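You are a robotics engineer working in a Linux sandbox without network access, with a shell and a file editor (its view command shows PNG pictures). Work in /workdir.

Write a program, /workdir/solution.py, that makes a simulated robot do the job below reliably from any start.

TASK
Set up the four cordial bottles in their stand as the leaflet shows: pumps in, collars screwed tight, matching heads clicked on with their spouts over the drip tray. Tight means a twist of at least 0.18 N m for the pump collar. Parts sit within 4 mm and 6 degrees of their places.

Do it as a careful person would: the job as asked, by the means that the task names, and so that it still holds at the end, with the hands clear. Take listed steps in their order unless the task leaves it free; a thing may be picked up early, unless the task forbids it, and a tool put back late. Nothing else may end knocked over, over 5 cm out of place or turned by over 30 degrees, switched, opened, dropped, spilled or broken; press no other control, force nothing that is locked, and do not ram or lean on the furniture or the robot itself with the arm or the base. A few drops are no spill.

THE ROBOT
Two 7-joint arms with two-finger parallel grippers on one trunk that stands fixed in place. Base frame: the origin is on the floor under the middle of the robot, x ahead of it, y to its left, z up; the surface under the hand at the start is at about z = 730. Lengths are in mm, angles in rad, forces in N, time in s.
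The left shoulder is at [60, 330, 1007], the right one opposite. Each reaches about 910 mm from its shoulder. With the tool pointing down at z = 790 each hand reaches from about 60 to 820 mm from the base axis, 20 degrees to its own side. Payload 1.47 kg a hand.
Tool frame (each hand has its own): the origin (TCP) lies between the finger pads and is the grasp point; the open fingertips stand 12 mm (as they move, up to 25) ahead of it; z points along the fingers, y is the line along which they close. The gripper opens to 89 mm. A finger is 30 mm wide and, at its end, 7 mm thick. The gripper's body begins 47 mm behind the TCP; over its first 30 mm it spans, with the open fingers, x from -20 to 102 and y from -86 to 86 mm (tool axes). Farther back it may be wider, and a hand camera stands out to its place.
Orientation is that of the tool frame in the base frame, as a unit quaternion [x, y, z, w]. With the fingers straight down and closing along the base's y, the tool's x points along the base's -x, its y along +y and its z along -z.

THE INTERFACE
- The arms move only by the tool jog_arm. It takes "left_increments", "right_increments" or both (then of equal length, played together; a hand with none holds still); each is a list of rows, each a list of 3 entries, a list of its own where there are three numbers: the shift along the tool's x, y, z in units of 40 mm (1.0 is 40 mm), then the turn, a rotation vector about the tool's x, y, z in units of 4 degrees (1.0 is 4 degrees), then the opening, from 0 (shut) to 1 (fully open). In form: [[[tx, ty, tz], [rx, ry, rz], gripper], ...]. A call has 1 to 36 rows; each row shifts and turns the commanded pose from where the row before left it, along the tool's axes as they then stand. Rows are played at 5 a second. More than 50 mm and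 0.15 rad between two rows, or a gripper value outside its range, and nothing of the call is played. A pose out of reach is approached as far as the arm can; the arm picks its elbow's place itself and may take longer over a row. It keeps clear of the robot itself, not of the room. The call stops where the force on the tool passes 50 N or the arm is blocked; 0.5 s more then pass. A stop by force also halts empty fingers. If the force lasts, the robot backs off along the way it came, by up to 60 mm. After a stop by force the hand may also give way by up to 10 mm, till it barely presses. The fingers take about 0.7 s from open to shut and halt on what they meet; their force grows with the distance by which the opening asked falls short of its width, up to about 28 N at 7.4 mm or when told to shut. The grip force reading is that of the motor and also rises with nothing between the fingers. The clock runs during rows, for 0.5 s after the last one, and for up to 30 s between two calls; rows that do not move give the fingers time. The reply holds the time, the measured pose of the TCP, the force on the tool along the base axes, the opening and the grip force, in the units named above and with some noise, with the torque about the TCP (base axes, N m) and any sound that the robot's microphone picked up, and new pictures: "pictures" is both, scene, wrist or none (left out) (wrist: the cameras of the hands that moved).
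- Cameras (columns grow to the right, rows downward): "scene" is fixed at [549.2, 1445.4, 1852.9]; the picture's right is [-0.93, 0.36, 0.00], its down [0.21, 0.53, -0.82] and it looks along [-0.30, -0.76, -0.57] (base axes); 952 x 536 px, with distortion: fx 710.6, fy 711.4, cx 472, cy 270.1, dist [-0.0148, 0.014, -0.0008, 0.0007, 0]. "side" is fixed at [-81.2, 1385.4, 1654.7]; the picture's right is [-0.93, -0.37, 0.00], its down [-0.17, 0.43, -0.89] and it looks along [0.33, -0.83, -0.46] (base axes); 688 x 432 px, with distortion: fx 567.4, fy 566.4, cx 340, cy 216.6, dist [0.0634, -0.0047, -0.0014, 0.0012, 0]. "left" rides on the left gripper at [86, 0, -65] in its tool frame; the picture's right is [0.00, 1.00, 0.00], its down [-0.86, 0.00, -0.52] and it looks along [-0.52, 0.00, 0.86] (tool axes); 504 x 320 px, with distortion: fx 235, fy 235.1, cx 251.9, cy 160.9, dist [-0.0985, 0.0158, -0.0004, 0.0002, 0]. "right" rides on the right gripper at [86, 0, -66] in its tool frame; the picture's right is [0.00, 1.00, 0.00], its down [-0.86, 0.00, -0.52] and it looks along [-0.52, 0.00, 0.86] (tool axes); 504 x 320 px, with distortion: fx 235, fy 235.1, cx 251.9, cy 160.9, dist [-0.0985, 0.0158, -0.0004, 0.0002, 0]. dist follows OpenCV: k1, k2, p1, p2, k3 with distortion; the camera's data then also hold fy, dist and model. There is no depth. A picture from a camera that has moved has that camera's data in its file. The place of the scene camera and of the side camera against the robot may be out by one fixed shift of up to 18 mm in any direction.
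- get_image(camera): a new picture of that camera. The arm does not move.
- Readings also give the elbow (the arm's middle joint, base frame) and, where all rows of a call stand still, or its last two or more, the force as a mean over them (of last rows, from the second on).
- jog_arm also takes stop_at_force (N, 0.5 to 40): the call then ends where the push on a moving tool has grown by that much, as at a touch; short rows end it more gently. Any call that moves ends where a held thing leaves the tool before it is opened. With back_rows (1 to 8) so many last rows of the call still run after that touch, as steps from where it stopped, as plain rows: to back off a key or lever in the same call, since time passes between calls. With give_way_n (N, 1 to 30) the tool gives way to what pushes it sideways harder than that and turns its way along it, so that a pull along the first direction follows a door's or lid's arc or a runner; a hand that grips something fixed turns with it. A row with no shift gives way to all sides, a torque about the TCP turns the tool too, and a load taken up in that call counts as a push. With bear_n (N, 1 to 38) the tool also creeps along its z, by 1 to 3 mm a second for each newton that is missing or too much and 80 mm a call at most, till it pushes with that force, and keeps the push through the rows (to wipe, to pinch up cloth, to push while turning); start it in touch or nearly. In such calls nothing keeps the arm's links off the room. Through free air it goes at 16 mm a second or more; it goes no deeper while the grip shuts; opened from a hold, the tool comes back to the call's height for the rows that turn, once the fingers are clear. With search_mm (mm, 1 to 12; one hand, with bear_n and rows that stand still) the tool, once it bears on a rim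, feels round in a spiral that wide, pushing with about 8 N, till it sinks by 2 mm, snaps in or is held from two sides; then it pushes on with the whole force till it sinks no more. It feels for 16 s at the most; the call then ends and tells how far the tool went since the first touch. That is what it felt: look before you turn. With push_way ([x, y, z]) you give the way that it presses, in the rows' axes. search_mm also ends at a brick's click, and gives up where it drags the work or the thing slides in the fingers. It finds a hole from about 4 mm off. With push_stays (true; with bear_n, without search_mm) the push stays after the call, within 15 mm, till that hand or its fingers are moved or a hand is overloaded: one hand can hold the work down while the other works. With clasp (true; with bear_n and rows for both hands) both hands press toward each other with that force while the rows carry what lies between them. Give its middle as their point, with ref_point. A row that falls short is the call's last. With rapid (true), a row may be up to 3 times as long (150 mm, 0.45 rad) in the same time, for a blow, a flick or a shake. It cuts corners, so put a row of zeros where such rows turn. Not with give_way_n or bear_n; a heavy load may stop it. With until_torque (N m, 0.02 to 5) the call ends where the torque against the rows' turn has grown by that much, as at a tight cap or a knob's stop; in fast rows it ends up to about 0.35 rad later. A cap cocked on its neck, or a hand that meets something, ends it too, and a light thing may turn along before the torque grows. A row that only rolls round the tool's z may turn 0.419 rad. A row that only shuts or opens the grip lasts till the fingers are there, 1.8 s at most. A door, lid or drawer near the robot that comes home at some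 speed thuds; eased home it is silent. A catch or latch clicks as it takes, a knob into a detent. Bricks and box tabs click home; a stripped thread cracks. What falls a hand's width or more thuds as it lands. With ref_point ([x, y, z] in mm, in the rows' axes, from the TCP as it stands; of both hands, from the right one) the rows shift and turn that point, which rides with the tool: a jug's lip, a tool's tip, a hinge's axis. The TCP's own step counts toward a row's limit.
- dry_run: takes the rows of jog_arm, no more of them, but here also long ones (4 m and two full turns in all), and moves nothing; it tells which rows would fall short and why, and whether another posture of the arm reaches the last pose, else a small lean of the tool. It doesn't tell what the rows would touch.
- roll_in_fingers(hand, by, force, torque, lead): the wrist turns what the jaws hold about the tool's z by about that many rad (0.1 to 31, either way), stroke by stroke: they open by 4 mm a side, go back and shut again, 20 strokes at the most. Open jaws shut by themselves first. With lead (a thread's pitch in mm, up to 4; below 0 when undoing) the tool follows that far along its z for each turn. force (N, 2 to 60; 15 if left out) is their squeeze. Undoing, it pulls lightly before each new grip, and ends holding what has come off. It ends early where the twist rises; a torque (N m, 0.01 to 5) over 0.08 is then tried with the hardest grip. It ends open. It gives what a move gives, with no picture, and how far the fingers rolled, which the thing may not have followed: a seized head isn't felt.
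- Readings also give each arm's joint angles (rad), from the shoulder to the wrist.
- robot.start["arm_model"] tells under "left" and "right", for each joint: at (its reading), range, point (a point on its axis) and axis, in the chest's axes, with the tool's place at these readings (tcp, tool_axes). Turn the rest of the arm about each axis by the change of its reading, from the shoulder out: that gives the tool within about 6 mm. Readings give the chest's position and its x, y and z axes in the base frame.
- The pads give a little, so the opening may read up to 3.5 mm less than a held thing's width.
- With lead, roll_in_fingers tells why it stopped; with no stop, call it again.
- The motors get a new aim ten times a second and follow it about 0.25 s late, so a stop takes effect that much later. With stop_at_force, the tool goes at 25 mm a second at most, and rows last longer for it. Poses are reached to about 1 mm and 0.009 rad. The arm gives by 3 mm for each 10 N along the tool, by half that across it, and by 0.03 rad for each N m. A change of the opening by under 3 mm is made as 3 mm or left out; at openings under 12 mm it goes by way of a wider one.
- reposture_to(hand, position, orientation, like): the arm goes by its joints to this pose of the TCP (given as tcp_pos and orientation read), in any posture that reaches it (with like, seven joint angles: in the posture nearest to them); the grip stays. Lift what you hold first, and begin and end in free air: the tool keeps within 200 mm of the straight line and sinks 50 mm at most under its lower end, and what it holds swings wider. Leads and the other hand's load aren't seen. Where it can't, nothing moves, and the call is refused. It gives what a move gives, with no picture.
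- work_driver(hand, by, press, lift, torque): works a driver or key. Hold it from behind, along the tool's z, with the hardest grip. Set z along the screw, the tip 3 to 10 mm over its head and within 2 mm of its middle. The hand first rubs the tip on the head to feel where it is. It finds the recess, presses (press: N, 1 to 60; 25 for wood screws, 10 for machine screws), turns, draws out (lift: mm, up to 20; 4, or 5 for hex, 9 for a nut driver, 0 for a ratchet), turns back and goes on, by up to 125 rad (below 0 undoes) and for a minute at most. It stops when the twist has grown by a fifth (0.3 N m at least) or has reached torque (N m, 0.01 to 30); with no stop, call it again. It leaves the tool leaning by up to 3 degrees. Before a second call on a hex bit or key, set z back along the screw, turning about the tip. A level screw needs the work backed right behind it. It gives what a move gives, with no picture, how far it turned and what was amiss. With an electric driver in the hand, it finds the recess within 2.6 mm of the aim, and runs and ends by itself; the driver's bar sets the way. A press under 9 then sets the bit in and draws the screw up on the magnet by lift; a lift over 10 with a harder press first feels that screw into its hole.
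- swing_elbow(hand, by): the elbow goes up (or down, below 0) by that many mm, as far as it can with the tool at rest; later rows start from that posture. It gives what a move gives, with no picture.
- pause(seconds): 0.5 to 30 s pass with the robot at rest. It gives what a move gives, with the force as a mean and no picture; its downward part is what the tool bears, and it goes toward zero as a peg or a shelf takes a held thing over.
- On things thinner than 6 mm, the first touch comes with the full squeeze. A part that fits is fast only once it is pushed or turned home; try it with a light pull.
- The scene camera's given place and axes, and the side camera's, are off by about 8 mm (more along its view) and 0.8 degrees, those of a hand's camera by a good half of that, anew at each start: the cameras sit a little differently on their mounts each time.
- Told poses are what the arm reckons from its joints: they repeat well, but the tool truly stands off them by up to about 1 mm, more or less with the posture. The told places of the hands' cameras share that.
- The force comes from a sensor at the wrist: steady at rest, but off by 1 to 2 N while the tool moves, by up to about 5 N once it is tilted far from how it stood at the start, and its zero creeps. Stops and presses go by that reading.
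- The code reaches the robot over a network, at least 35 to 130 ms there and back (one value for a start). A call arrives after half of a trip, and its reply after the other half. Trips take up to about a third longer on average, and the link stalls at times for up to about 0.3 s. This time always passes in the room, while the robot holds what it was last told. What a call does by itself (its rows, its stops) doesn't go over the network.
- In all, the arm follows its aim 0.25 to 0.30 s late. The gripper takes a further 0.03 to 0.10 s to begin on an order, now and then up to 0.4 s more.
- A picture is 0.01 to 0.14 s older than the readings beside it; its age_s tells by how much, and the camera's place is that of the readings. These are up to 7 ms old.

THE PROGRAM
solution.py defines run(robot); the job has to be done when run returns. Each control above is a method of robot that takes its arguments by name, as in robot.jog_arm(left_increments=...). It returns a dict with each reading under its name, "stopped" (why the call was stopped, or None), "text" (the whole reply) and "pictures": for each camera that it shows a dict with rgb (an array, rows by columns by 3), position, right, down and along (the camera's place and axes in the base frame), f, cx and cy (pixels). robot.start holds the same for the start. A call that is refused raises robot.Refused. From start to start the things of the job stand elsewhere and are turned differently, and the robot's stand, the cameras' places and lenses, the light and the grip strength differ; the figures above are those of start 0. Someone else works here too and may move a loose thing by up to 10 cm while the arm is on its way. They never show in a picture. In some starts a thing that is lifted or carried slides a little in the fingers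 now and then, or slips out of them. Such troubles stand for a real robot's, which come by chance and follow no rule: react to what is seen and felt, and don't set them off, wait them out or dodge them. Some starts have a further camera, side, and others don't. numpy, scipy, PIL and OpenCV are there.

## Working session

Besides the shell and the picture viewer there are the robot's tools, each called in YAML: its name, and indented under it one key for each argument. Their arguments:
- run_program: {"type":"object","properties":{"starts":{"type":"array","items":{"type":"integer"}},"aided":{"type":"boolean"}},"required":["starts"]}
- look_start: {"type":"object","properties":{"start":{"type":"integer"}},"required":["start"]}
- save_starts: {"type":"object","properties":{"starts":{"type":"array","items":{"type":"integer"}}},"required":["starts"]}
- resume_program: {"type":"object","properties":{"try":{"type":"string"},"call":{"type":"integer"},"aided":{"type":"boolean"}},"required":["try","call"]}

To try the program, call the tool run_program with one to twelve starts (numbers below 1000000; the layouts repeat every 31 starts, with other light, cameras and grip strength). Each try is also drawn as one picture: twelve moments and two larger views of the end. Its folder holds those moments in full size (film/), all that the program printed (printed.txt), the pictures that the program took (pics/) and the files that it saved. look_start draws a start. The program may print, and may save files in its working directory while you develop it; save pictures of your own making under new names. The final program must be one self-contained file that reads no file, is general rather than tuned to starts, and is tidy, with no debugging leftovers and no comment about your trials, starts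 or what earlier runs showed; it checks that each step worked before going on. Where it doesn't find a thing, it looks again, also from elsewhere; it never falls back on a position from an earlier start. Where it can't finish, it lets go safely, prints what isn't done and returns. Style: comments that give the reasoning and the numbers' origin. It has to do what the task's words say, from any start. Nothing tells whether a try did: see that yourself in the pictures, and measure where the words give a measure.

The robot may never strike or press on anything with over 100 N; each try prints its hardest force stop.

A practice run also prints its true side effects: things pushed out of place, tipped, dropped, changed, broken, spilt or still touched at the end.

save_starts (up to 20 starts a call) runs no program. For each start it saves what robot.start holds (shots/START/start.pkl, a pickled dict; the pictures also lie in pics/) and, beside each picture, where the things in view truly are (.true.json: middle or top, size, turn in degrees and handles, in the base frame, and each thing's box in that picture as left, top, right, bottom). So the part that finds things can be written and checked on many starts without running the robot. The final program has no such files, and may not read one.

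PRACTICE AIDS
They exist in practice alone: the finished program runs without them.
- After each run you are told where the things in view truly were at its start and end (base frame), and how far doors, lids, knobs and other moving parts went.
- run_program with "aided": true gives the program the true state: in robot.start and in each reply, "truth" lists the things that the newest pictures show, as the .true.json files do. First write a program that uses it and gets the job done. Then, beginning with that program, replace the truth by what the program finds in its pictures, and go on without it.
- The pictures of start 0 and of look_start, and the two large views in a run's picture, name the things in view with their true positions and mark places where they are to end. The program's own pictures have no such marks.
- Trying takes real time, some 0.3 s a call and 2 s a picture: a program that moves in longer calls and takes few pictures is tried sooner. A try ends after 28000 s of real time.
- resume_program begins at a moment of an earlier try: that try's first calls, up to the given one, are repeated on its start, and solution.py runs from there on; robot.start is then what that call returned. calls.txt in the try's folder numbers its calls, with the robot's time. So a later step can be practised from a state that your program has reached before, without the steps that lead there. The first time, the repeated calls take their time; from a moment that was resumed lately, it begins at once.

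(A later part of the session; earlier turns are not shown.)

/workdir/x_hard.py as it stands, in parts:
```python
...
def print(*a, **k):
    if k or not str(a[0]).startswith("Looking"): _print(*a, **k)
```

run_program:
  starts: [283,284,285,286,287,288,289,290,291,292,293,294]

```text
start 283: the program ran to its end; ended at 1363 s after 656 calls; force stops 0; side effects: none; picture: runs/042_start283/film.png
truly, at the start (base frame, mm): bottle stand middle [597.0, 137.0, 758.0], turned -86.0 degrees; cordial bottle middle [589.0, 485.0, 807.0], turned 179.0 degrees; pump middle [689.0, -89.0, 825.0], turned -92.0 degrees; cordial bottle middle [497.0, 478.0, 807.0], turned -48.0 degrees; pump middle [686.0, -151.0, 825.0], turned -92.0 degrees; cordial bottle middle [621.0, 341.0, 807.0], turned 121.0 degrees; pump middle [683.0, -213.0, 825.0], turned -92.0 degrees; cordial bottle middle [483.0, 381.0, 807.0], turned 87.0 degrees; pump middle [681.0, -275.0, 825.0], turned -92.0 degrees; pump collar middle [600.0, -91.0, 745.0], turned 86.0 degrees; pump head middle [428.0, -122.0, 748.0], turned -101.0 degrees; pump collar middle [571.0, -155.0, 745.0], turned -126.0 degrees; pump head middle [492.0, -303.0, 752.0], turned -176.0 degrees; pump collar middle [571.0, -241.0, 745.0], turned 26.0 degrees; pump head middle [471.0, -51.0, 748.0], turned -166.0 degrees; pump collar middle [585.0, -330.0, 743.0], turned 23.0 degrees
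truly, at the end (base frame, mm): bottle stand middle [597.0, 136.0, 758.0], turned -86.0 degrees; cordial bottle middle [618.0, 243.0, 817.0], turned 92.0 degrees; pump middle [618.0, 243.0, 847.0], turned -73.0 degrees; cordial bottle middle [623.0, 173.0, 817.0], turned -178.0 degrees; pump middle [631.0, 33.0, 847.0], turned -74.0 degrees; cordial bottle middle [627.0, 103.0, 817.0], turned 2.0 degrees; pump middle [626.0, 104.0, 847.0], turned -70.0 degrees; cordial bottle middle [631.0, 33.0, 817.0], turned 92.0 degrees; pump middle [622.0, 173.0, 847.0], turned -78.0 degrees; pump collar middle [623.0, 173.0, 883.0], turned 27.0 degrees; pump head middle [595.0, 242.0, 929.0], turned -87.0 degrees; pump collar middle [618.0, 243.0, 883.0], turned -97.0 degrees; pump head middle [600.0, 172.0, 929.0], turned -87.0 degrees; pump collar middle [631.0, 33.0, 883.0], turned 54.0 degrees; pump head middle [604.0, 102.0, 929.0], turned -86.0 degrees; pump collar middle [627.0, 103.0, 883.0], turned 141.0 degrees
Looking round again: the collar has slipped out of the fingers.

start 284: the program ran to its end; ended at 1269 s after 624 calls; force stops 0; side effects: none; picture: runs/042_start284/film.png
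truly, at the start (base frame, mm): bottle stand middle [633.0, 128.0, 758.0], turned -94.0 degrees; cordial bottle middle [622.0, 487.0, 807.0], turned 94.0 degrees; pump middle [700.0, -93.0, 825.0], turned -89.0 degrees; cordial bottle middle [503.0, 366.0, 807.0], turned 71.0 degrees; pump middle [701.0, -155.0, 825.0], turned -89.0 degrees; cordial bottle middle [610.0, 349.0, 807.0], turned -45.0 degrees; pump middle [702.0, -216.0, 825.0], turned -89.0 degrees; cordial bottle middle [445.0, 445.0, 807.0], turned -92.0 degrees; pump middle [703.0, -278.0, 825.0], turned -89.0 degrees; pump collar middle [506.0, -96.0, 745.0], turned -4.0 degrees; pump head middle [493.0, -151.0, 748.0], turned 97.0 degrees; pump collar middle [601.0, -153.0, 745.0], turned -89.0 degrees; pump head middle [473.0, -323.0, 748.0], turned 48.0 degrees; pump collar middle [602.0, -221.0, 745.0], turned -89.0 degrees; pump head middle [468.0, 0.0, 742.0], turned -137.0 degrees; pump collar middle [592.0, -302.0, 745.0], turned -67.0 degrees
truly, at the end (base frame, mm): bottle stand middle [633.0, 128.0, 758.0], turned -94.0 degrees; cordial bottle middle [667.0, 231.0, 817.0], turned -5.0 degrees; pump middle [666.0, 231.0, 847.0], turned -68.0 degrees; cordial bottle middle [663.0, 161.0, 817.0], turned -6.0 degrees; pump middle [658.0, 90.0, 847.0], turned -47.0 degrees; cordial bottle middle [658.0, 91.0, 817.0], turned 174.0 degrees; pump middle [663.0, 161.0, 847.0], turned -42.0 degrees; cordial bottle middle [654.0, 21.0, 817.0], turned -96.0 degrees; pump middle [654.0, 21.0, 847.0], turned -77.0 degrees; pump collar middle [667.0, 231.0, 883.0], turned 32.0 degrees; pump head middle [644.0, 233.0, 929.0], turned -94.0 degrees; pump collar middle [658.0, 91.0, 883.0], turned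 -71.0 degrees; pump head middle [640.0, 162.0, 929.0], turned -93.0 degrees; pump collar middle [663.0, 161.0, 883.0], turned -70.0 degrees; pump head middle [635.0, 92.0, 929.0], turned -94.0 degrees; pump collar middle [654.0, 21.0, 883.0], turned -48.0 degrees

start 285: the program ran to its end; ended at 1476 s after 704 calls; force stops 0; side effects: none; picture: runs/042_start285/film.png
truly, at the start (base frame, mm): bottle stand middle [521.0, 111.0, 758.0], turned -173.0 degrees; cordial bottle middle [591.0, 417.0, 807.0], turned -134.0 degrees; pump middle [650.0, -137.0, 825.0], turned -90.0 degrees; cordial bottle middle [452.0, 494.0, 807.0], turned -118.0 degrees; pump middle [650.0, -199.0, 825.0], turned -90.0 degrees; cordial bottle middle [576.0, 294.0, 807.0], turned -41.0 degrees; pump middle [650.0, -261.0, 825.0], turned -90.0 degrees; cordial bottle middle [454.0, 405.0, 807.0], turned 95.0 degrees; pump middle [650.0, -323.0, 825.0], turned -90.0 degrees; pump collar middle [447.0, -79.0, 743.0], turned -126.0 degrees; pump head middle [516.0, -226.0, 748.0], turned -176.0 degrees; pump collar middle [704.0, -223.0, 743.0], turned -44.0 degrees; pump head middle [514.0, -333.0, 748.0], turned -116.0 degrees; pump collar middle [596.0, -265.0, 745.0], turned -5.0 degrees; pump head middle [452.0, -131.0, 748.0], turned -90.0 degrees; pump collar middle [657.0, -383.0, 743.0], turned -27.0 degrees
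truly, at the end (base frame, mm): bottle stand middle [521.0, 111.0, 758.0], turned -173.0 degrees; cordial bottle middle [629.0, 96.0, 817.0], turned -174.0 degrees; pump middle [490.0, 80.0, 847.0], turned -57.0 degrees; cordial bottle middle [560.0, 88.0, 817.0], turned -174.0 degrees; pump middle [630.0, 97.0, 847.0], turned -79.0 degrees; cordial bottle middle [490.0, 79.0, 817.0], turned 6.0 degrees; pump middle [559.0, 88.0, 847.0], turned -50.0 degrees; cordial bottle middle [421.0, 71.0, 817.0], turned 95.0 degrees; pump middle [420.0, 71.0, 847.0], turned -55.0 degrees; pump collar middle [629.0, 96.0, 883.0], turned -169.0 degrees; pump head middle [627.0, 119.0, 929.0], turned -173.0 degrees; pump collar middle [421.0, 71.0, 883.0], turned -14.0 degrees; pump head middle [557.0, 111.0, 929.0], turned -174.0 degrees; pump collar middle [560.0, 88.0, 883.0], turned 72.0 degrees; pump head middle [487.0, 102.0, 929.0], turned -173.0 degrees; pump collar middle [490.0, 79.0, 883.0], turned 78.0 degrees
Looking round again: the pump rack is not where it was.

start 286: the program ran to its end; ended at 1552 s after 754 calls; force stops 0; side effects: none; picture: runs/042_start286/film.png
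truly, at the start (base frame, mm): bottle stand middle [586.0, 208.0, 758.0], turned 173.0 degrees; cordial bottle middle [629.0, 555.0, 807.0], turned -116.0 degrees; pump middle [688.0, -90.0, 825.0], turned -90.0 degrees; cordial bottle middle [425.0, 378.0, 805.0], turned 149.0 degrees; pump middle [689.0, -152.0, 825.0], turned -90.0 degrees; cordial bottle middle [614.0, 430.0, 807.0], turned -58.0 degrees; pump middle [689.0, -214.0, 825.0], turned -90.0 degrees; cordial bottle middle [482.0, 483.0, 807.0], turned -98.0 degrees; pump middle [689.0, -276.0, 825.0], turned -90.0 degrees; pump collar middle [497.0, -165.0, 745.0], turned 32.0 degrees; pump head middle [473.0, -12.0, 742.0], turned -95.0 degrees; pump collar middle [616.0, -158.0, 745.0], turned 101.0 degrees; pump head middle [519.0, -321.0, 743.0], turned -124.0 degrees; pump collar middle [637.0, -88.0, 745.0], turned 81.0 degrees; pump head middle [457.0, -85.0, 748.0], turned 47.0 degrees; pump collar middle [441.0, -281.0, 745.0], turned 73.0 degrees
truly, at the end (base frame, mm): bottle stand middle [587.0, 207.0, 758.0], turned 173.0 degrees; cordial bottle middle [688.0, 167.0, 817.0], turned 171.0 degrees; pump middle [687.0, 167.0, 847.0], turned -68.0 degrees; cordial bottle middle [619.0, 175.0, 817.0], turned 172.0 degrees; pump middle [549.0, 185.0, 847.0], turned -48.0 degrees; cordial bottle middle [549.0, 185.0, 817.0], turned -99.0 degrees; pump middle [619.0, 176.0, 847.0], turned -45.0 degrees; cordial bottle middle [479.0, 193.0, 817.0], turned -99.0 degrees; pump middle [480.0, 194.0, 847.0], turned -53.0 degrees; pump collar middle [688.0, 167.0, 883.0], turned 62.0 degrees; pump head middle [690.0, 190.0, 929.0], turned 173.0 degrees; pump collar middle [479.0, 193.0,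 883.0], turned -130.0 degrees; pump head middle [622.0, 198.0, 929.0], turned 172.0 degrees; pump collar middle [549.0, 185.0, 883.0], turned 111.0 degrees; pump head middle [551.0, 207.0, 929.0], turned 173.0 degrees; pump collar middle [619.0, 175.0, 883.0], turned 106.0 degrees
Looking round again: the red bottle has slipped out of the fingers.
Looking round again: the red head is not where it was.

start 287: the program ran to its end; ended at 1382 s after 660 calls; force stops 0; side effects: none; picture: runs/042_start287/film.png
truly, at the start (base frame, mm): bottle stand middle [508.0, 86.0, 758.0], turned -97.0 degrees; cordial bottle middle [530.0, 486.0, 807.0], turned -45.0 degrees; pump middle [600.0, -137.0, 825.0], turned -90.0 degrees; cordial bottle middle [536.0, 345.0, 807.0], turned -96.0 degrees; pump middle [600.0, -199.0, 825.0], turned -90.0 degrees; cordial bottle middle [350.0, 441.0, 807.0], turned -63.0 degrees; pump middle [600.0, -261.0, 825.0], turned -90.0 degrees; cordial bottle middle [363.0, 279.0, 807.0], turned 64.0 degrees; pump middle [600.0, -323.0, 825.0], turned -90.0 degrees; pump collar middle [332.0, -310.0, 744.0], turned 171.0 degrees; pump head middle [349.0, -81.0, 742.0], turned -85.0 degrees; pump collar middle [533.0, -178.0, 745.0], turned 75.0 degrees; pump head middle [418.0, -333.0, 748.0], turned -113.0 degrees; pump collar middle [469.0, -226.0, 745.0], turned 136.0 degrees; pump head middle [390.0, -158.0, 748.0], turned -15.0 degrees; pump collar middle [495.0, -357.0, 745.0], turned 85.0 degrees
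truly, at the end (base frame, mm): bottle stand middle [509.0, 86.0, 758.0], turned -98.0 degrees; cordial bottle middle [549.0, 187.0, 817.0], turned 171.0 degrees; pump middle [522.0, -22.0, 847.0], turned -65.0 degrees; cordial bottle middle [541.0, 117.0, 817.0], turned 171.0 degrees; pump middle [540.0, 117.0, 847.0], turned -53.0 degrees; cordial bottle middle [531.0, 48.0, 817.0], turned 171.0 degrees; pump middle [549.0, 186.0, 847.0], turned -57.0 degrees; cordial bottle middle [522.0, -22.0, 817.0], turned -9.0 degrees; pump middle [531.0, 48.0, 847.0], turned -65.0 degrees; pump collar middle [531.0, 48.0, 883.0], turned -84.0 degrees; pump head middle [527.0, 189.0, 929.0], turned -97.0 degrees; pump collar middle [522.0, -22.0, 883.0], turned -178.0 degrees; pump head middle [518.0, 120.0, 929.0], turned -97.0 degrees; pump collar middle [549.0, 187.0, 883.0], turned 167.0 degrees; pump head middle [509.0, 51.0, 929.0], turned -97.0 degrees; pump collar middle [541.0, 117.0, 883.0], turned 146.0 degrees
Looking round again: the red head is not where it was.

start 288: the program ran to its end; ended at 1542 s after 717 calls; force stops 0; side effects: none; picture: runs/042_start288/film.png
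truly, at the start (base frame, mm): bottle stand middle [524.0, 28.0, 758.0], turned -87.0 degrees; cordial bottle middle [500.0, 349.0, 807.0], turned 122.0 degrees; pump middle [600.0, -187.0, 825.0], turned -90.0 degrees; cordial bottle middle [381.0, 365.0, 807.0], turned -60.0 degrees; pump middle [600.0, -249.0, 825.0], turned -90.0 degrees; cordial bottle middle [395.0, 127.0, 756.0], turned -82.0 degrees; pump middle [600.0, -311.0, 825.0], turned -90.0 degrees; cordial bottle middle [484.0, 264.0, 807.0], turned 146.0 degrees; pump middle [600.0, -373.0, 825.0], turned -90.0 degrees; pump collar middle [415.0, -364.0, 745.0], turned -103.0 degrees; pump head middle [379.0, -222.0, 748.0], turned -172.0 degrees; pump collar middle [507.0, -171.0, 745.0], turned -150.0 degrees; pump head middle [554.0, -362.0, 748.0], turned 174.0 degrees; pump collar middle [336.0, -364.0, 744.0], turned -123.0 degrees; pump head middle [393.0, -134.0, 748.0], turned -136.0 degrees; pump collar middle [452.0, -425.0, 744.0], turned -166.0 degrees
truly, at the end (base frame, mm): bottle stand middle [524.0, 28.0, 758.0], turned -87.0 degrees; cordial bottle middle [547.0, 134.0, 817.0], turned 1.0 degrees; pump middle [550.0, 64.0, 847.0], turned -67.0 degrees; cordial bottle middle [550.0, 64.0, 817.0], turned -179.0 degrees; pump middle [548.0, 134.0, 847.0], turned -51.0 degrees; cordial bottle middle [554.0, -6.0, 817.0], turned 91.0 degrees; pump middle [556.0, -76.0, 847.0], turned -71.0 degrees; cordial bottle middle [557.0, -76.0, 817.0], turned 91.0 degrees; pump middle [554.0, -6.0, 847.0], turned -48.0 degrees; pump collar middle [547.0, 134.0, 883.0], turned -107.0 degrees; pump head middle [525.0, 133.0, 929.0], turned -87.0 degrees; pump collar middle [550.0, 64.0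, 883.0], turned -122.0 degrees; pump head middle [528.0, 62.0, 929.0], turned -88.0 degrees; pump collar middle [557.0, -76.0, 883.0], turned -22.0 degrees; pump head middle [531.0, -7.0, 929.0], turned -87.0 degrees; pump collar middle [554.0, -6.0, 883.0], turned -121.0 degrees
Looking round again: the collar is not where it was.
Looking round again: the green head did not stay in its seat.

start 289: the program ran to its end; ended at 1545 s after 750 calls; force stops 0; side effects: none; picture: runs/042_start289/film.png
truly, at the start (base frame, mm): bottle stand middle [642.0, 35.0, 758.0], turned -84.0 degrees; cordial bottle middle [449.0, 440.0, 807.0], turned -7.0 degrees; pump middle [700.0, -187.0, 825.0], turned -90.0 degrees; cordial bottle middle [529.0, 433.0, 807.0], turned -130.0 degrees; pump middle [700.0, -249.0, 825.0], turned -90.0 degrees; cordial bottle middle [614.0, 273.0, 807.0], turned -89.0 degrees; pump middle [700.0, -311.0, 825.0], turned -90.0 degrees; cordial bottle middle [455.0, 306.0, 807.0], turned -157.0 degrees; pump middle [700.0, -373.0, 825.0], turned -90.0 degrees; pump collar middle [755.0, -318.0, 743.0], turned 64.0 degrees; pump head middle [499.0, -265.0, 748.0], turned 141.0 degrees; pump collar middle [656.0, -188.0, 745.0], turned 92.0 degrees; pump head middle [442.0, -413.0, 748.0], turned -96.0 degrees; pump collar middle [627.0, -354.0, 745.0], turned -169.0 degrees; pump head middle [425.0, -204.0, 742.0], turned -9.0 degrees; pump collar middle [584.0, -426.0, 744.0], turned 177.0 degrees
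truly, at the end (base frame, mm): bottle stand middle [630.0, 50.0, 758.0], turned -84.0 degrees; cordial bottle middle [647.0, 157.0, 817.0], turned -85.0 degrees; pump middle [654.0, 88.0, 847.0], turned -67.0 degrees; cordial bottle middle [654.0, 88.0, 817.0], turned -176.0 degrees; pump middle [647.0, 158.0, 847.0], turned -64.0 degrees; cordial bottle middle [661.0, 18.0, 817.0], turned -176.0 degrees; pump middle [668.0, -52.0, 847.0], turned -84.0 degrees; cordial bottle middle [668.0, -51.0, 817.0], turned -176.0 degrees; pump middle [662.0, 19.0, 847.0], turned -45.0 degrees; pump collar middle [668.0, -51.0, 883.0], turned 87.0 degrees; pump head middle [625.0, 156.0, 929.0], turned -84.0 degrees; pump collar middle [661.0, 18.0, 883.0], turned 92.0 degrees; pump head middle [631.0, 86.0, 929.0], turned -85.0 degrees; pump collar middle [647.0, 157.0, 883.0], turned -108.0 degrees; pump head middle [639.0, 16.0, 929.0], turned -85.0 degrees; pump collar middle [654.0, 88.0, 883.0], turned -79.0 degrees

start 290: the program ran to its end; ended at 1306 s after 623 calls; force stops 0; side effects: none; picture: runs/042_start290/film.png
truly, at the start (base frame, mm): bottle stand middle [512.0, 130.0, 758.0], turned -90.0 degrees; cordial bottle middle [503.0, 488.0, 807.0], turned -107.0 degrees; pump middle [600.0, -87.0, 825.0], turned -90.0 degrees; cordial bottle middle [397.0, 554.0, 807.0], turned 92.0 degrees; pump middle [600.0, -149.0, 825.0], turned -90.0 degrees; cordial bottle middle [484.0, 346.0, 807.0], turned 121.0 degrees; pump middle [600.0, -211.0, 825.0], turned -90.0 degrees; cordial bottle middle [360.0, 386.0, 807.0], turned 110.0 degrees; pump middle [600.0, -273.0, 825.0], turned -90.0 degrees; pump collar middle [369.0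, -11.0, 739.0], turned 160.0 degrees; pump head middle [402.0, -147.0, 748.0], turned -90.0 degrees; pump collar middle [532.0, -95.0, 745.0], turned 168.0 degrees; pump head middle [541.0, -325.0, 742.0], turned -106.0 degrees; pump collar middle [485.0, -183.0, 745.0], turned -156.0 degrees; pump head middle [453.0, -89.0, 748.0], turned -84.0 degrees; pump collar middle [457.0, -325.0, 744.0], turned -87.0 degrees
truly, at the end (base frame, mm): bottle stand middle [513.0, 130.0, 758.0], turned -90.0 degrees; cordial bottle middle [541.0, 235.0, 817.0], turned 178.0 degrees; pump middle [540.0, 95.0, 847.0], turned -90.0 degrees; cordial bottle middle [540.0, 165.0, 817.0], turned -2.0 degrees; pump middle [541.0, 234.0, 847.0], turned -48.0 degrees; cordial bottle middle [540.0, 95.0, 817.0], turned -2.0 degrees; pump middle [540.0, 166.0, 847.0], turned -62.0 degrees; cordial bottle middle [540.0, 25.0, 817.0], turned 88.0 degrees; pump middle [540.0, 25.0, 847.0], turned -72.0 degrees; pump collar middle [540.0, 25.0, 883.0], turned 166.0 degrees; pump head middle [518.0, 234.0, 929.0], turned -90.0 degrees; pump collar middle [540.0, 95.0, 883.0], turned -78.0 degrees; pump head middle [517.0, 166.0, 929.0], turned -91.0 degrees; pump collar middle [541.0, 235.0, 883.0], turned -131.0 degrees; pump head middle [518.0, 95.0, 929.0], turned -90.0 degrees; pump collar middle [540.0, 165.0, 883.0], turned 10.0 degrees

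start 291: the program ran to its end; ended at 1529 s after 689 calls; force stops 0; side effects: none; picture: runs/042_start291/film.png
truly, at the start (base frame, mm): bottle stand middle [440.0, 121.0, 758.0], turned 171.0 degrees; cordial bottle middle [470.0, 440.0, 807.0], turned -120.0 degrees; pump middle [550.0, -137.0, 825.0], turned -90.0 degrees; cordial bottle middle [302.0, 357.0, 807.0], turned -62.0 degrees; pump middle [550.0, -199.0, 825.0], turned -90.0 degrees; cordial bottle middle [343.0, 479.0, 807.0], turned 129.0 degrees; pump middle [550.0, -261.0, 825.0], turned -90.0 degrees; cordial bottle middle [473.0, 327.0, 807.0], turned -91.0 degrees; pump middle [550.0, -323.0, 825.0], turned -90.0 degrees; pump collar middle [449.0, -203.0, 745.0], turned -91.0 degrees; pump head middle [369.0, -176.0, 748.0], turned 101.0 degrees; pump collar middle [277.0, -161.0, 743.0], turned 120.0 degrees; pump head middle [353.0, -374.0, 748.0], turned 19.0 degrees; pump collar middle [486.0, -264.0, 745.0], turned -93.0 degrees; pump head middle [342.0, -261.0, 748.0], turned -69.0 degrees; pump collar middle [432.0, -348.0, 745.0], turned 58.0 degrees
truly, at the end (base frame, mm): bottle stand middle [440.0, 121.0, 758.0], turned 171.0 degrees; cordial bottle middle [539.0, 77.0, 817.0], turned -102.0 degrees; pump middle [402.0, 100.0, 847.0], turned -71.0 degrees; cordial bottle middle [470.0, 88.0, 817.0], turned -101.0 degrees; pump middle [471.0, 88.0, 847.0], turned -47.0 degrees; cordial bottle middle [401.0, 100.0, 817.0], turned 79.0 degrees; pump middle [540.0, 76.0, 847.0], turned -75.0 degrees; cordial bottle middle [332.0, 112.0, 817.0], turned -101.0 degrees; pump middle [333.0, 112.0, 847.0], turned -50.0 degrees; pump collar middle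 [539.0, 77.0, 883.0], turned -61.0 degrees; pump head middle [544.0, 99.0, 929.0], turned 170.0 degrees; pump collar middle [332.0, 112.0, 883.0], turned -121.0 degrees; pump head middle [475.0, 110.0, 929.0], turned 170.0 degrees; pump collar middle [470.0, 88.0, 883.0], turned 41.0 degrees; pump head middle [406.0, 122.0, 929.0], turned 171.0 degrees; pump collar middle [401.0, 100.0, 883.0], turned 132.0 degrees
Looking round again: the left arm has no free way.
Looking round again: the left arm has no free way.
Looking round again: the teal head is not where it was.

start 292: the program ran to its end; ended at 1396 s after 671 calls; force stops 0; side effects: none; picture: runs/042_start292/film.png
truly, at the start (base frame, mm): bottle stand middle [481.0, 126.0, 758.0], turned -88.0 degrees; cordial bottle middle [520.0, 446.0, 807.0], turned -64.0 degrees; pump middle [600.0, -87.0, 825.0], turned -90.0 degrees; cordial bottle middle [462.0, 530.0, 807.0], turned 83.0 degrees; pump middle [600.0, -149.0, 825.0], turned -90.0 degrees; cordial bottle middle [551.0, 329.0, 807.0], turned 129.0 degrees; pump middle [600.0, -211.0, 825.0], turned -90.0 degrees; cordial bottle middle [371.0, 346.0, 807.0], turned -52.0 degrees; pump middle [600.0, -273.0, 825.0], turned -90.0 degrees; pump collar middle [654.0, -150.0, 743.0], turned 48.0 degrees; pump head middle [487.0, -193.0, 748.0], turned -160.0 degrees; pump collar middle [349.0, -222.0, 745.0], turned 141.0 degrees; pump head middle [345.0, -312.0, 748.0], turned -90.0 degrees; pump collar middle [414.0, -248.0, 745.0], turned 2.0 degrees; pump head middle [405.0, -90.0, 748.0], turned 81.0 degrees; pump collar middle [549.0, -291.0, 745.0], turned -93.0 degrees
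truly, at the end (base frame, mm): bottle stand middle [481.0, 126.0, 758.0], turned -88.0 degrees; cordial bottle middle [504.0, 232.0, 817.0], turned -180.0 degrees; pump middle [509.0, 93.0, 847.0], turned -73.0 degrees; cordial bottle middle [507.0, 162.0, 817.0], turned 1.0 degrees; pump middle [512.0, 22.0, 847.0], turned -70.0 degrees; cordial bottle middle [509.0, 92.0, 817.0], turned 1.0 degrees; pump middle [504.0, 232.0, 847.0], turned -42.0 degrees; cordial bottle middle [512.0, 22.0, 817.0], turned -90.0 degrees; pump middle [507.0, 163.0, 847.0], turned -35.0 degrees; pump collar middle [509.0, 92.0, 883.0], turned 104.0 degrees; pump head middle [481.0, 231.0, 930.0], turned -88.0 degrees; pump collar middle [507.0, 162.0, 883.0], turned 170.0 degrees; pump head middle [484.0, 161.0, 929.0], turned -87.0 degrees; pump collar middle [504.0, 232.0, 883.0], turned 55.0 degrees; pump head middle [487.0, 92.0, 929.0], turned -87.0 degrees; pump collar middle [512.0, 22.0, 883.0], turned -83.0 degrees
Looking round again: the red head is not where it was.

start 293: the program ran to its end; ended at 1302 s after 607 calls; force stops 0; side effects: none; picture: runs/042_start293/film.png
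truly, at the start (base frame, mm): bottle stand middle [478.0, 28.0, 758.0], turned 15.0 degrees; cordial bottle middle [519.0, 300.0, 807.0], turned -168.0 degrees; pump middle [600.0, -187.0, 825.0], turned -90.0 degrees; cordial bottle middle [446.0, 442.0, 807.0], turned 10.0 degrees; pump middle [600.0, -249.0, 825.0], turned -90.0 degrees; cordial bottle middle [425.0, 149.0, 756.0], turned 57.0 degrees; pump middle [600.0, -311.0, 825.0], turned -90.0 degrees; cordial bottle middle [366.0, 384.0, 807.0], turned 20.0 degrees; pump middle [600.0, -373.0, 825.0], turned -90.0 degrees; pump collar middle [500.0, -178.0, 745.0], turned -90.0 degrees; pump head middle [402.0, -247.0, 748.0], turned -90.0 degrees; pump collar middle [332.0, -186.0, 743.0], turned 53.0 degrees; pump head middle [373.0, -413.0, 748.0], turned 5.0 degrees; pump collar middle [399.0, -120.0, 739.0], turned -100.0 degrees; pump head middle [548.0, -254.0, 748.0], turned -172.0 degrees; pump collar middle [500.0, -382.0, 745.0], turned -90.0 degrees
truly, at the end (base frame, mm): bottle stand middle [479.0, 28.0, 758.0], turned 15.0 degrees; cordial bottle middle [370.0, 27.0, 817.0], turned -167.0 degrees; pump middle [505.0, 64.0, 847.0], turned -68.0 degrees; cordial bottle middle [438.0, 46.0, 817.0], turned 13.0 degrees; pump middle [573.0, 82.0, 847.0], turned -67.0 degrees; cordial bottle middle [505.0, 64.0, 817.0], turned 13.0 degrees; pump middle [370.0, 28.0, 847.0], turned -41.0 degrees; cordial bottle middle [573.0, 82.0, 817.0], turned 13.0 degrees; pump middle [437.0, 45.0, 847.0], turned -31.0 degrees; pump collar middle [573.0, 82.0, 883.0], turned -67.0 degrees; pump head middle [376.0, 6.0, 929.0], turned 15.0 degrees; pump collar middle [438.0, 46.0, 883.0], turned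 -177.0 degrees; pump head middle [443.0, 24.0, 929.0], turned 15.0 degrees; pump collar middle [370.0, 27.0, 883.0], turned -93.0 degrees; pump head middle [511.0, 43.0, 929.0], turned 16.0 degrees; pump collar middle [505.0, 64.0, 883.0], turned -6.0 degrees

start 294: the program ran to its end; ended at 1452 s after 668 calls; force stops 0; side effects: none; picture: runs/042_start294/film.png
truly, at the start (base frame, mm): bottle stand middle [527.0, 99.0, 758.0], turned 168.0 degrees; cordial bottle middle [491.0, 416.0, 807.0], turned -139.0 degrees; pump middle [655.0, -92.0, 825.0], turned -90.0 degrees; cordial bottle middle [435.0, 554.0, 807.0], turned -94.0 degrees; pump middle [655.0, -154.0, 825.0], turned -90.0 degrees; cordial bottle middle [555.0, 317.0, 807.0], turned -111.0 degrees; pump middle [655.0, -216.0, 825.0], turned -90.0 degrees; cordial bottle middle [588.0, 401.0, 807.0], turned 12.0 degrees; pump middle [655.0, -278.0, 825.0], turned -90.0 degrees; pump collar middle [525.0, -70.0, 745.0], turned 94.0 degrees; pump head middle [503.0, -187.0, 748.0], turned 137.0 degrees; pump collar middle [587.0, -69.0, 745.0], turned -160.0 degrees; pump head middle [418.0, -288.0, 748.0], turned -46.0 degrees; pump collar middle [579.0, -265.0, 745.0], turned 104.0 degrees; pump head middle [439.0, -77.0, 748.0], turned 17.0 degrees; pump collar middle [508.0, -288.0, 745.0], turned -177.0 degrees
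truly, at the end (base frame, mm): bottle stand middle [527.0, 99.0, 758.0], turned 168.0 degrees; cordial bottle middle [624.0, 51.0, 817.0], turned 166.0 degrees; pump middle [419.0, 94.0, 847.0], turned -66.0 degrees; cordial bottle middle [556.0, 65.0, 817.0], turned -104.0 degrees; pump middle [487.0, 80.0, 847.0], turned -51.0 degrees; cordial bottle middle [487.0, 79.0, 817.0], turned 167.0 degrees; pump middle [624.0, 51.0, 847.0], turned -74.0 degrees; cordial bottle middle [419.0, 94.0, 817.0], turned -14.0 degrees; pump middle [555.0, 66.0, 847.0], turned -44.0 degrees; pump collar middle [624.0, 51.0, 883.0], turned 106.0 degrees; pump head middle [629.0, 73.0, 929.0], turned 168.0 degrees; pump collar middle [487.0, 79.0, 883.0], turned -163.0 degrees; pump head middle [560.0, 88.0, 929.0], turned 168.0 degrees; pump collar middle [419.0, 94.0, 883.0], turned 9.0 degrees; pump head middle [492.0, 102.0, 929.0], turned 169.0 degrees; pump collar middle [556.0, 65.0, 883.0], turned -151.0 degrees
Looking round again: the red head has slipped out of the fingers.
```

```bash
cd /workdir && rm -rf src_bak_042 && cp -r src src_bak_042 && cp solution.py solution_042.py && cat yh.py; ls runs/042_start283 runs/042_start283/film | head -30
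```

```text
# crops of the heads in the last tour: yh.py RUN start:x,y,yaw ...
import sys,glob,json,cv2,numpy as np
run=sys.argv[1];tiles=[]
for a in sys.argv[2:]:
    s,p=a.split(':');x,y,yaw=map(float,p.split(','));c,sn=np.cos(np.radians(yaw)),np.sin(np.radians(yaw))
    W=lambda P:np.array([(x+c*u-sn*v,y+sn*u+c*v,z) for u,v,z in P])
    pts=W([(u,v,z) for u in(15,125) for v in(-35,45) for z in(870,945)]);mid=pts.mean(0);cand=[]
    fs=sorted(glob.glob(f'runs/{run}_start{s}/pics/*[tf]t.json')+glob.glob(f'runs/{run}_start{s}/pics/*ht.json'),key=lambda f:int(f.split('/')[-1].split('_')[0]))[-12:]
    for f in fs:
        J=json.load(open(f));R=np.array([J['right'],J['down'],J['along']]);L=(pts-J['position'])@R.T
        if L[:,2].min()<50: continue
        px=cv2.projectPoints(L,np.zeros(3),np.zeros(3),np.array([[J['f'],0,J['cx']],[0,J['fy'],J['cy']],[0,0,1]]),np.array(J['dist'],float))[0][:,0]
        if not(25<px[4:,0].mean()<480 and 15<px[4:,1].mean()<285): continue
        d=mid-J['position'];cand.append((-abs(px[4:,1].mean()-100),f,px))
    row=[]
    for _,f,px in sorted(cand,key=lambda c:-c[0])[:2]:
        im=cv2.imread(f[:-4]+'png');lo,hi=px.min(0),px.max(0);sz=max(hi-lo)*1.1;c0=(lo+hi)/2-sz/2;k=230/sz
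        row.append(cv2.warpAffine(im,np.array([[k,0,-k*c0[0]],[0,k,-k*c0[1]]]),(230,230),flags=cv2.INTER_CUBIC))
    row+=[np.zeros((230,230,3),np.uint8)]*(2-len(row));t=np.hstack(row);cv2.putText(t,s,(4,18),0,0.6,(255,255,255),2);tiles.append(t)
tiles+=[tiles[0]*0]*(-len(tiles)%3)
cv2.imwrite('v/a.png',np.vstack([np.hstack(tiles[i:i+3]) for i in range(0,len(tiles),3)]))
runs/042_start283:
calls.txt
film
film.png
pics
printed.txt
solution.py

runs/042_start283/film:
00_0s.png
01_45s.png
02_108s.png
03_136s.png
04_192s.png
05_270s.png
06_384s.png
07_576s.png
08_841s.png
09_1033s.png
10_1212s.png
11_1363s.png
```

```bash
cd /workdir && python3 yh.py 042 283:597,136,-86 284:633,128,-94 285:521,111,-173 286:587,207,173 287:509,86,-98 288:524,28,-87 289:630,50,-84 290:513,130,-90 291:440,121,171 292:481,126,-88 293:479,28,15 294:527,99,168
```

```text
(no output)
```

View /workdir/v/a.png

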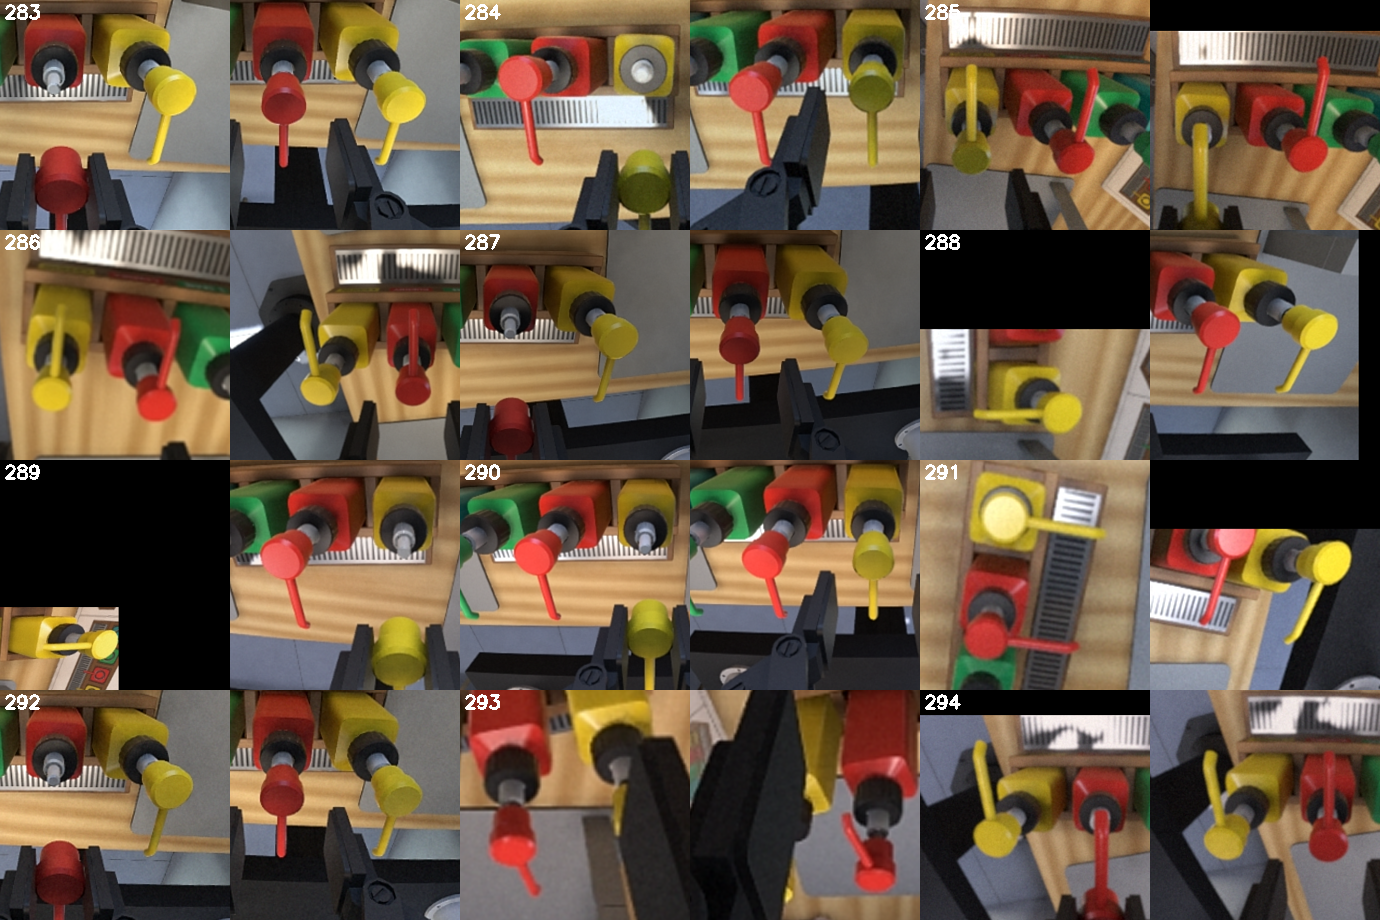

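```bash
cd /workdir && python3 -c "
import cv2
im=cv2.imread('runs/042_start293/film.png');print(im.shape);h=im.shape[0];cv2.imwrite('v/a.png',im[int(h*0.58):])"
```

```text
(1000, 1280, 3)
```

View /workdir/v/a.png

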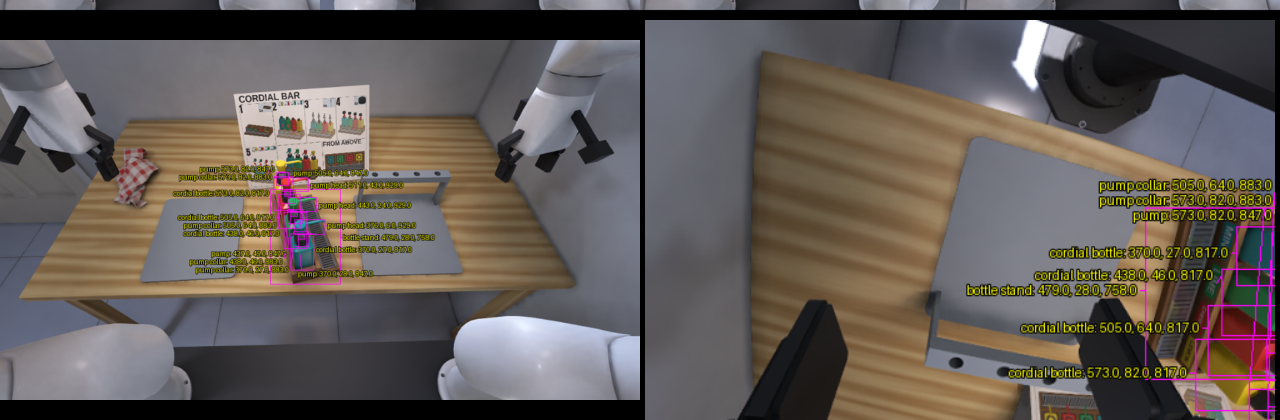

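```bash
cd /workdir
cat runs/042_start291/printed.txt; head -c 1500 runs/042_start291/calls.txt; echo; grep -n "reposture" runs/042_start291/calls.txt | head -3 | cut -c1-300; sed -n 278,302p src/p3_arm.py
```

```text
Looking round again: the left arm has no free way.
Looking round again: the left arm has no free way.
Looking round again: the teal head is not where it was.
1 4.0 s reposture_to
2 7.9 s reposture_to
3 9.1 s reposture_to
4 10.6 s jog_arm
5 11.4 s jog_arm
6 17.3 s reposture_to
7 18.3 s jog_arm
8 19.1 s jog_arm
9 23.5 s reposture_to
10 24.7 s jog_arm
11 25.5 s jog_arm
12 30.8 s reposture_to
13 31.6 s jog_arm
14 32.5 s jog_arm
15 37.8 s reposture_to
16 39.2 s jog_arm
17 40.1 s jog_arm
18 44.3 s reposture_to
19 45.4 s jog_arm
20 46.2 s jog_arm
21 48.6 s reposture_to
22 50.6 s jog_arm
23 51.4 s jog_arm
24 53.8 s reposture_to
25 54.7 s jog_arm
26 55.5 s jog_arm
27 57.0 s reposture_to
28 57.8 s jog_arm
29 58.6 s jog_arm
30 89.7 s jog_arm
31 94.5 s reposture_to
32 95.4 s jog_arm
33 97.9 s jog_arm
34 98.7 s jog_arm
35 101.1 s jog_arm
36 102.7 s jog_arm
37 104.1 s jog_arm
38 104.9 s jog_arm
39 110.7 s jog_arm
40 111.5 s reposture_to
41 115.3 s jog_arm
42 116.8 s reposture_to
43 119.0 s jog_arm
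44 119.8 s reposture_to
45 120.7 s jog_arm
46 122.2 s jog_arm
47 123.0 s reposture_to
48 124.1 s jog_arm
49 124.9 s jog_arm
50 126.4 s jog_arm
51 129.3 s jog_arm
52 130.3 s jog_arm
53 132.0 s jog_arm
54 132.8 s jog_arm
55 136.7 s reposture_to
56 137.7 s jog_arm
57 140.0 s reposture_to
58 141.9 s reposture_to
59 143.1 s reposture_to
60 143.9 s jog_arm
61 146.3 s jog_arm
62 147.2 s jog_arm
63 149.4 s jog_arm
64 151.4 s jog_arm
65 152.8 s jog_arm
66 153.7 s jog_arm
67 157.0 s jog_arm
68 157.9 s reposture_to
69 160.3 s jog_arm
70 161.2 s reposture_to
71 162.1 s jog_arm
72 164.2 s jog_arm
73 165.0 s reposture_to
74 166.1 s jog_arm
75 166.9 s jog_arm
76 168
1:1 4.0 s reposture_to
2:2 7.9 s reposture_to
3:3 9.1 s reposture_to
        if not reached[0]:
            raise Mishap(f"a pose is out of the {arm.side} arm's reach")
        nodes = np.vstack([arm.read("joint angles"), joints[reached]])
        load = apply(arm.hold, arm.load.shape.points[::20]) if arm.load else np.zeros((0, 3))
        marks = np.vstack([load, hand_shape(round(arm.width)).points[::40]])

        def trail(a, b, count):
            return apply(arm.forward(np.linspace(nodes[a], nodes[b], count))[0], marks)

        def cost(a, b):
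            points = trail(a, b, 9)
            steps = np.diff(points, axis=0)
            if arm.load:
                risk, run = self.peril(points[:, :len(load)]), steps[:, :len(load)]
            else:
                risk, run = ramp(points[..., 2].min(1), 930, 860), steps[..., :2]
            return 40 + 30 * abs(nodes[a] - nodes[b]).max() + norm(steps).mean(1).sum() \
                + 1.5 * norm(run).mean(1) @ (risk[1:] + risk[:-1])

        def free(a, b):
            length = norm(np.diff(trail(a, b, 9), axis=0)).max(1).sum()
            gone = np.linspace(0, length, int(length / 12) + 3)
            needed = np.minimum(berth, np.minimum(spare[a] + 0.1 * gone, spare[b] + 0.1 * gone[::-1]))
            return (self.room(arm, np.linspace(nodes[a], nodes[b], len(gone))) > needed).all()
```

```bash
cd /workdir && cat seq.py; cat kin.py | head -70
```

```text
# seq.py cols scale run:i,i,i ...  (indices into the pictures, negative from the end)
import sys,glob,cv2,numpy as np
cols,k=int(sys.argv[1]),float(sys.argv[2]);T=[]
for a in sys.argv[3:]:
    r,ix=a.split(':');fs=sorted(glob.glob(f'runs/{r}/pics/*t.png'),key=lambda f:int(f.split('/')[-1].split('_')[0]))
    for i in eval('np.r_[%s]'%ix.replace('..',':')):
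        im=cv2.resize(cv2.imread(fs[i]),None,fx=k,fy=k,interpolation=cv2.INTER_AREA if k<1 else cv2.INTER_CUBIC);cv2.putText(im,f'{r[9:]} {i} '+fs[i].split('/')[-1][:-4],(4,14),0,0.45,(255,255,255),1);T.append(im)
T+=[T[0]*0]*(-len(T)%cols);cv2.imwrite('v/a.png',np.vstack([np.hstack(T[i:i+cols]) for i in range(0,len(T),cols)]))
# kinematic dry run of the planner on true layouts: kin.py starts...
exec(open('/workdir/ld.py').read().split('if __name__')[0])
import types
from lay import truth
VERB='-v' in sys.argv
def log(*a):
    if VERB or a[0]=='MISHAP': OUT.append(' '.join(map(str,a)))
class Fake:
    class Refused(Exception): pass
    def __init__(s,n): s.start=pickle.load(open(f'shots/{n%31}/start.pkl','rb'));s.n=0;s.w=0
    def st(s,a,pose,j=None):
        if j is None:
            J_,ok=a.solve([pose],0);j=J_[0]
            if not ok[0]: OUT.append('JOG out of reach '+ps(pose@DOWN))
        s.n+=1
        return {a.side+'_tcp_pos':pose[:3,3],a.side+'_orientation':Rotation.from_matrix(pose[:3,:3]).as_quat(),a.side+'_joint angles':j,'stopped':None,'text':'snap'}
    def reposture_to(s,hand,position,orientation,like):
        p=shift(*position);p[:3,:3]=Rotation.from_quat(orientation).as_matrix();return s.st(s.J.arms[hand=='right'],p,np.array(like))
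    def jog_arm(s,**k):
        a=s.J.arms['right_increments' in k];p=a.pose
        for t,r,g in k[a.side+'_increments']: p=p@from_step(np.r_[40*np.array(t),np.radians(4*np.array(r))])
        if a.load and k.get('stop_at_force')==TOUCH/2: p=raised(p,3)
        elif a.load and k.get('stop_at_force')==TOUCH:
            lo=TABLE+POCKET_FLOOR+HEIGHT[a.load.shape]+6*(a.load.shape is COLLAR);p=raised(p,max(0,lo-(p@a.hold)[2,3]))
        R=s.st(a,p);R[a.side+'_gripper_width']=g*89 if g else (a.grasp.width if a.load else s.w);R['stopped']='torque' if 'until_torque' in k else None;return R
    def roll_in_fingers(s,hand,**k):
        a=s.J.arms[hand=='right'];return dict(s.st(a,raised(a.pose,-6)),stopped='torque asked for',**{'fingers rolled':11.8})
def setup(n):
    R=Fake(n);J=Job(R);R.J=J
    for a in J.arms: a.mount=NOM
    T=true_things(truth(n));K=pickle.load(open(f'v/known{n}.pkl','rb')) if os.path.exists(f'v/known{n}.pkl') else None
    for i,t in enumerate(J.things):
        if K: t.pose=K[i]
        else:
            c=[x for x in T if x.shape is t.shape and x.colour==t.colour]
            if c: t.pose=c[0].pose;T.remove(c[0])
        if t.shape is PUMP: t.base=J.rack
        if t.shape is COLLAR and t.pose[2,2]<-.9: t.pose=t.pose@shift(z=19)@turn('y',180)
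    def survey():
        J.park(J.arms[1])
        for a in J.arms:
            for l in LOOKOUTS[a.side]: J.travel(a,tool_at(*l))
        return []
    J.survey=survey;J.review=lambda *a:0;J.view=lambda *a:None;J.refit=lambda *a,**k:True
    tk=J.take
    def take(part,st,rev):
        R.w=st.grasp.width;OUT.append('%s%s:%s%.0f'%(part.colour[0] if part.shape in(BOTTLE,HEAD) else '',part.name.split()[-1][0].upper(),st.arm.side[0],st.cost)+(' '+ps(st.tool@DOWN) if VERB else ''));return tk(part,st,lambda *a:0)
    J.take=take
    for nm in ('set_down','hand_over','slide'):
        def w(*a,f=getattr(J,nm),nm=nm,**k): OUT.append(nm);return f(*a,**k)
        setattr(J,nm,w)
    return J,R
fitted=lambda t,*a,**k:t
agreement=matched=lambda *a:1
spun=lambda *a:[]
print_=print
def print(*a): pass
if __name__=='__main__':
  for n in [int(a) for a in sys.argv[1:] if a!='-v']:
    OUT=[];t0=time.time();J,R=setup(n)
    try: J.work()
    except Mishap as e: OUT.append('CRASH %s'%e)
    print_(n,'%.0fs'%(time.time()-t0),R.n,('\n' if VERB else ' ').join(OUT),flush=True)
```

```bash
cd /workdir && cmp solution.py solution_042.py && ls runs/042_start291/pics | grep png | sed 's/_left.png/L/;s/_right.png/R/' | sort -n | tr '\n' ' '
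```

```text
000L 000R 000_scene.png 000_side.png 006L 010L 014L 018L 022R 026R 030R 033R 037R 041L 044L 049L 058L 063L 069L 076R 079R 083R 089R 094R 099R 104L 107L 111L 117L 122L 127L 132L 134L 138L 144L 149L 154L 159R 161R 166R 173R 180R 186R 189R 191R 195R 203R 207R 213R 216R 218R 222R 228R 232R 238R 241R 243R 247R 253R 257R 263R 270L 272L 276L 281L 286L 291L 294L 296L 335L 344L 347L 350L 354L 357R 360R 363R 366R 369R 374R 376R 380R 385R 389R 396R 399R 401R 413R 419L 422L 426L 433L 437L 442L 445L 447L 459L 465L 467L 471L 479L 483L 488L 491L 493L 505L 511R 513R 518L 522L 525L 528L 531R 534R 537R 540R 543R 549L 551L 555L 560L 564L 588L 594R 596R 600R 603R 607R 631R 636L 638L 642L 648L 652L 674L 679R 681R 685R 694R 698R 716R 721L 724L 727L 730L 733R 736R 739R 742R 746R 
```

```bash
cd /workdir && python3 seq.py 4 0.62 042_start291:7..19 && sed -n 30,110p runs/042_start291/calls.txt | awk '{printf "%s:%s%s ", $1,$2,substr($4,1,1)}'
```

```text
30:89.7j 31:94.5r 32:95.4j 33:97.9j 34:98.7j 35:101.1j 36:102.7j 37:104.1j 38:104.9j 39:110.7j 40:111.5r 41:115.3j 42:116.8r 43:119.0j 44:119.8r 45:120.7j 46:122.2j 47:123.0r 48:124.1j 49:124.9j 50:126.4j 51:129.3j 52:130.3j 53:132.0j 54:132.8j 55:136.7r 56:137.7j 57:140.0r 58:141.9r 59:143.1r 60:143.9j 61:146.3j 62:147.2j 63:149.4j 64:151.4j 65:152.8j 66:153.7j 67:157.0j 68:157.9r 69:160.3j 70:161.2r 71:162.1j 72:164.2j 73:165.0r 74:166.1j 75:166.9j 76:168.7j 77:171.5j 78:172.8j 79:174.4j 80:175.2j 81:178.2r 82:179.0j 83:182.8r 84:183.6j 85:186.1j 86:186.9j 87:189.1j 88:190.9j 89:192.3j 90:193.2j 91:196.8j 92:197.7r 93:201.6j 94:202.9r 95:203.7j 96:205.3j 97:206.2r 98:207.2j 99:208.1j 100:209.8j 101:212.6j 102:213.6j 103:215.2j 104:216.1j 105:217.1j 106:219.7r 107:221.5r 108:222.3j 109:224.8j 110:225.7j 
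```

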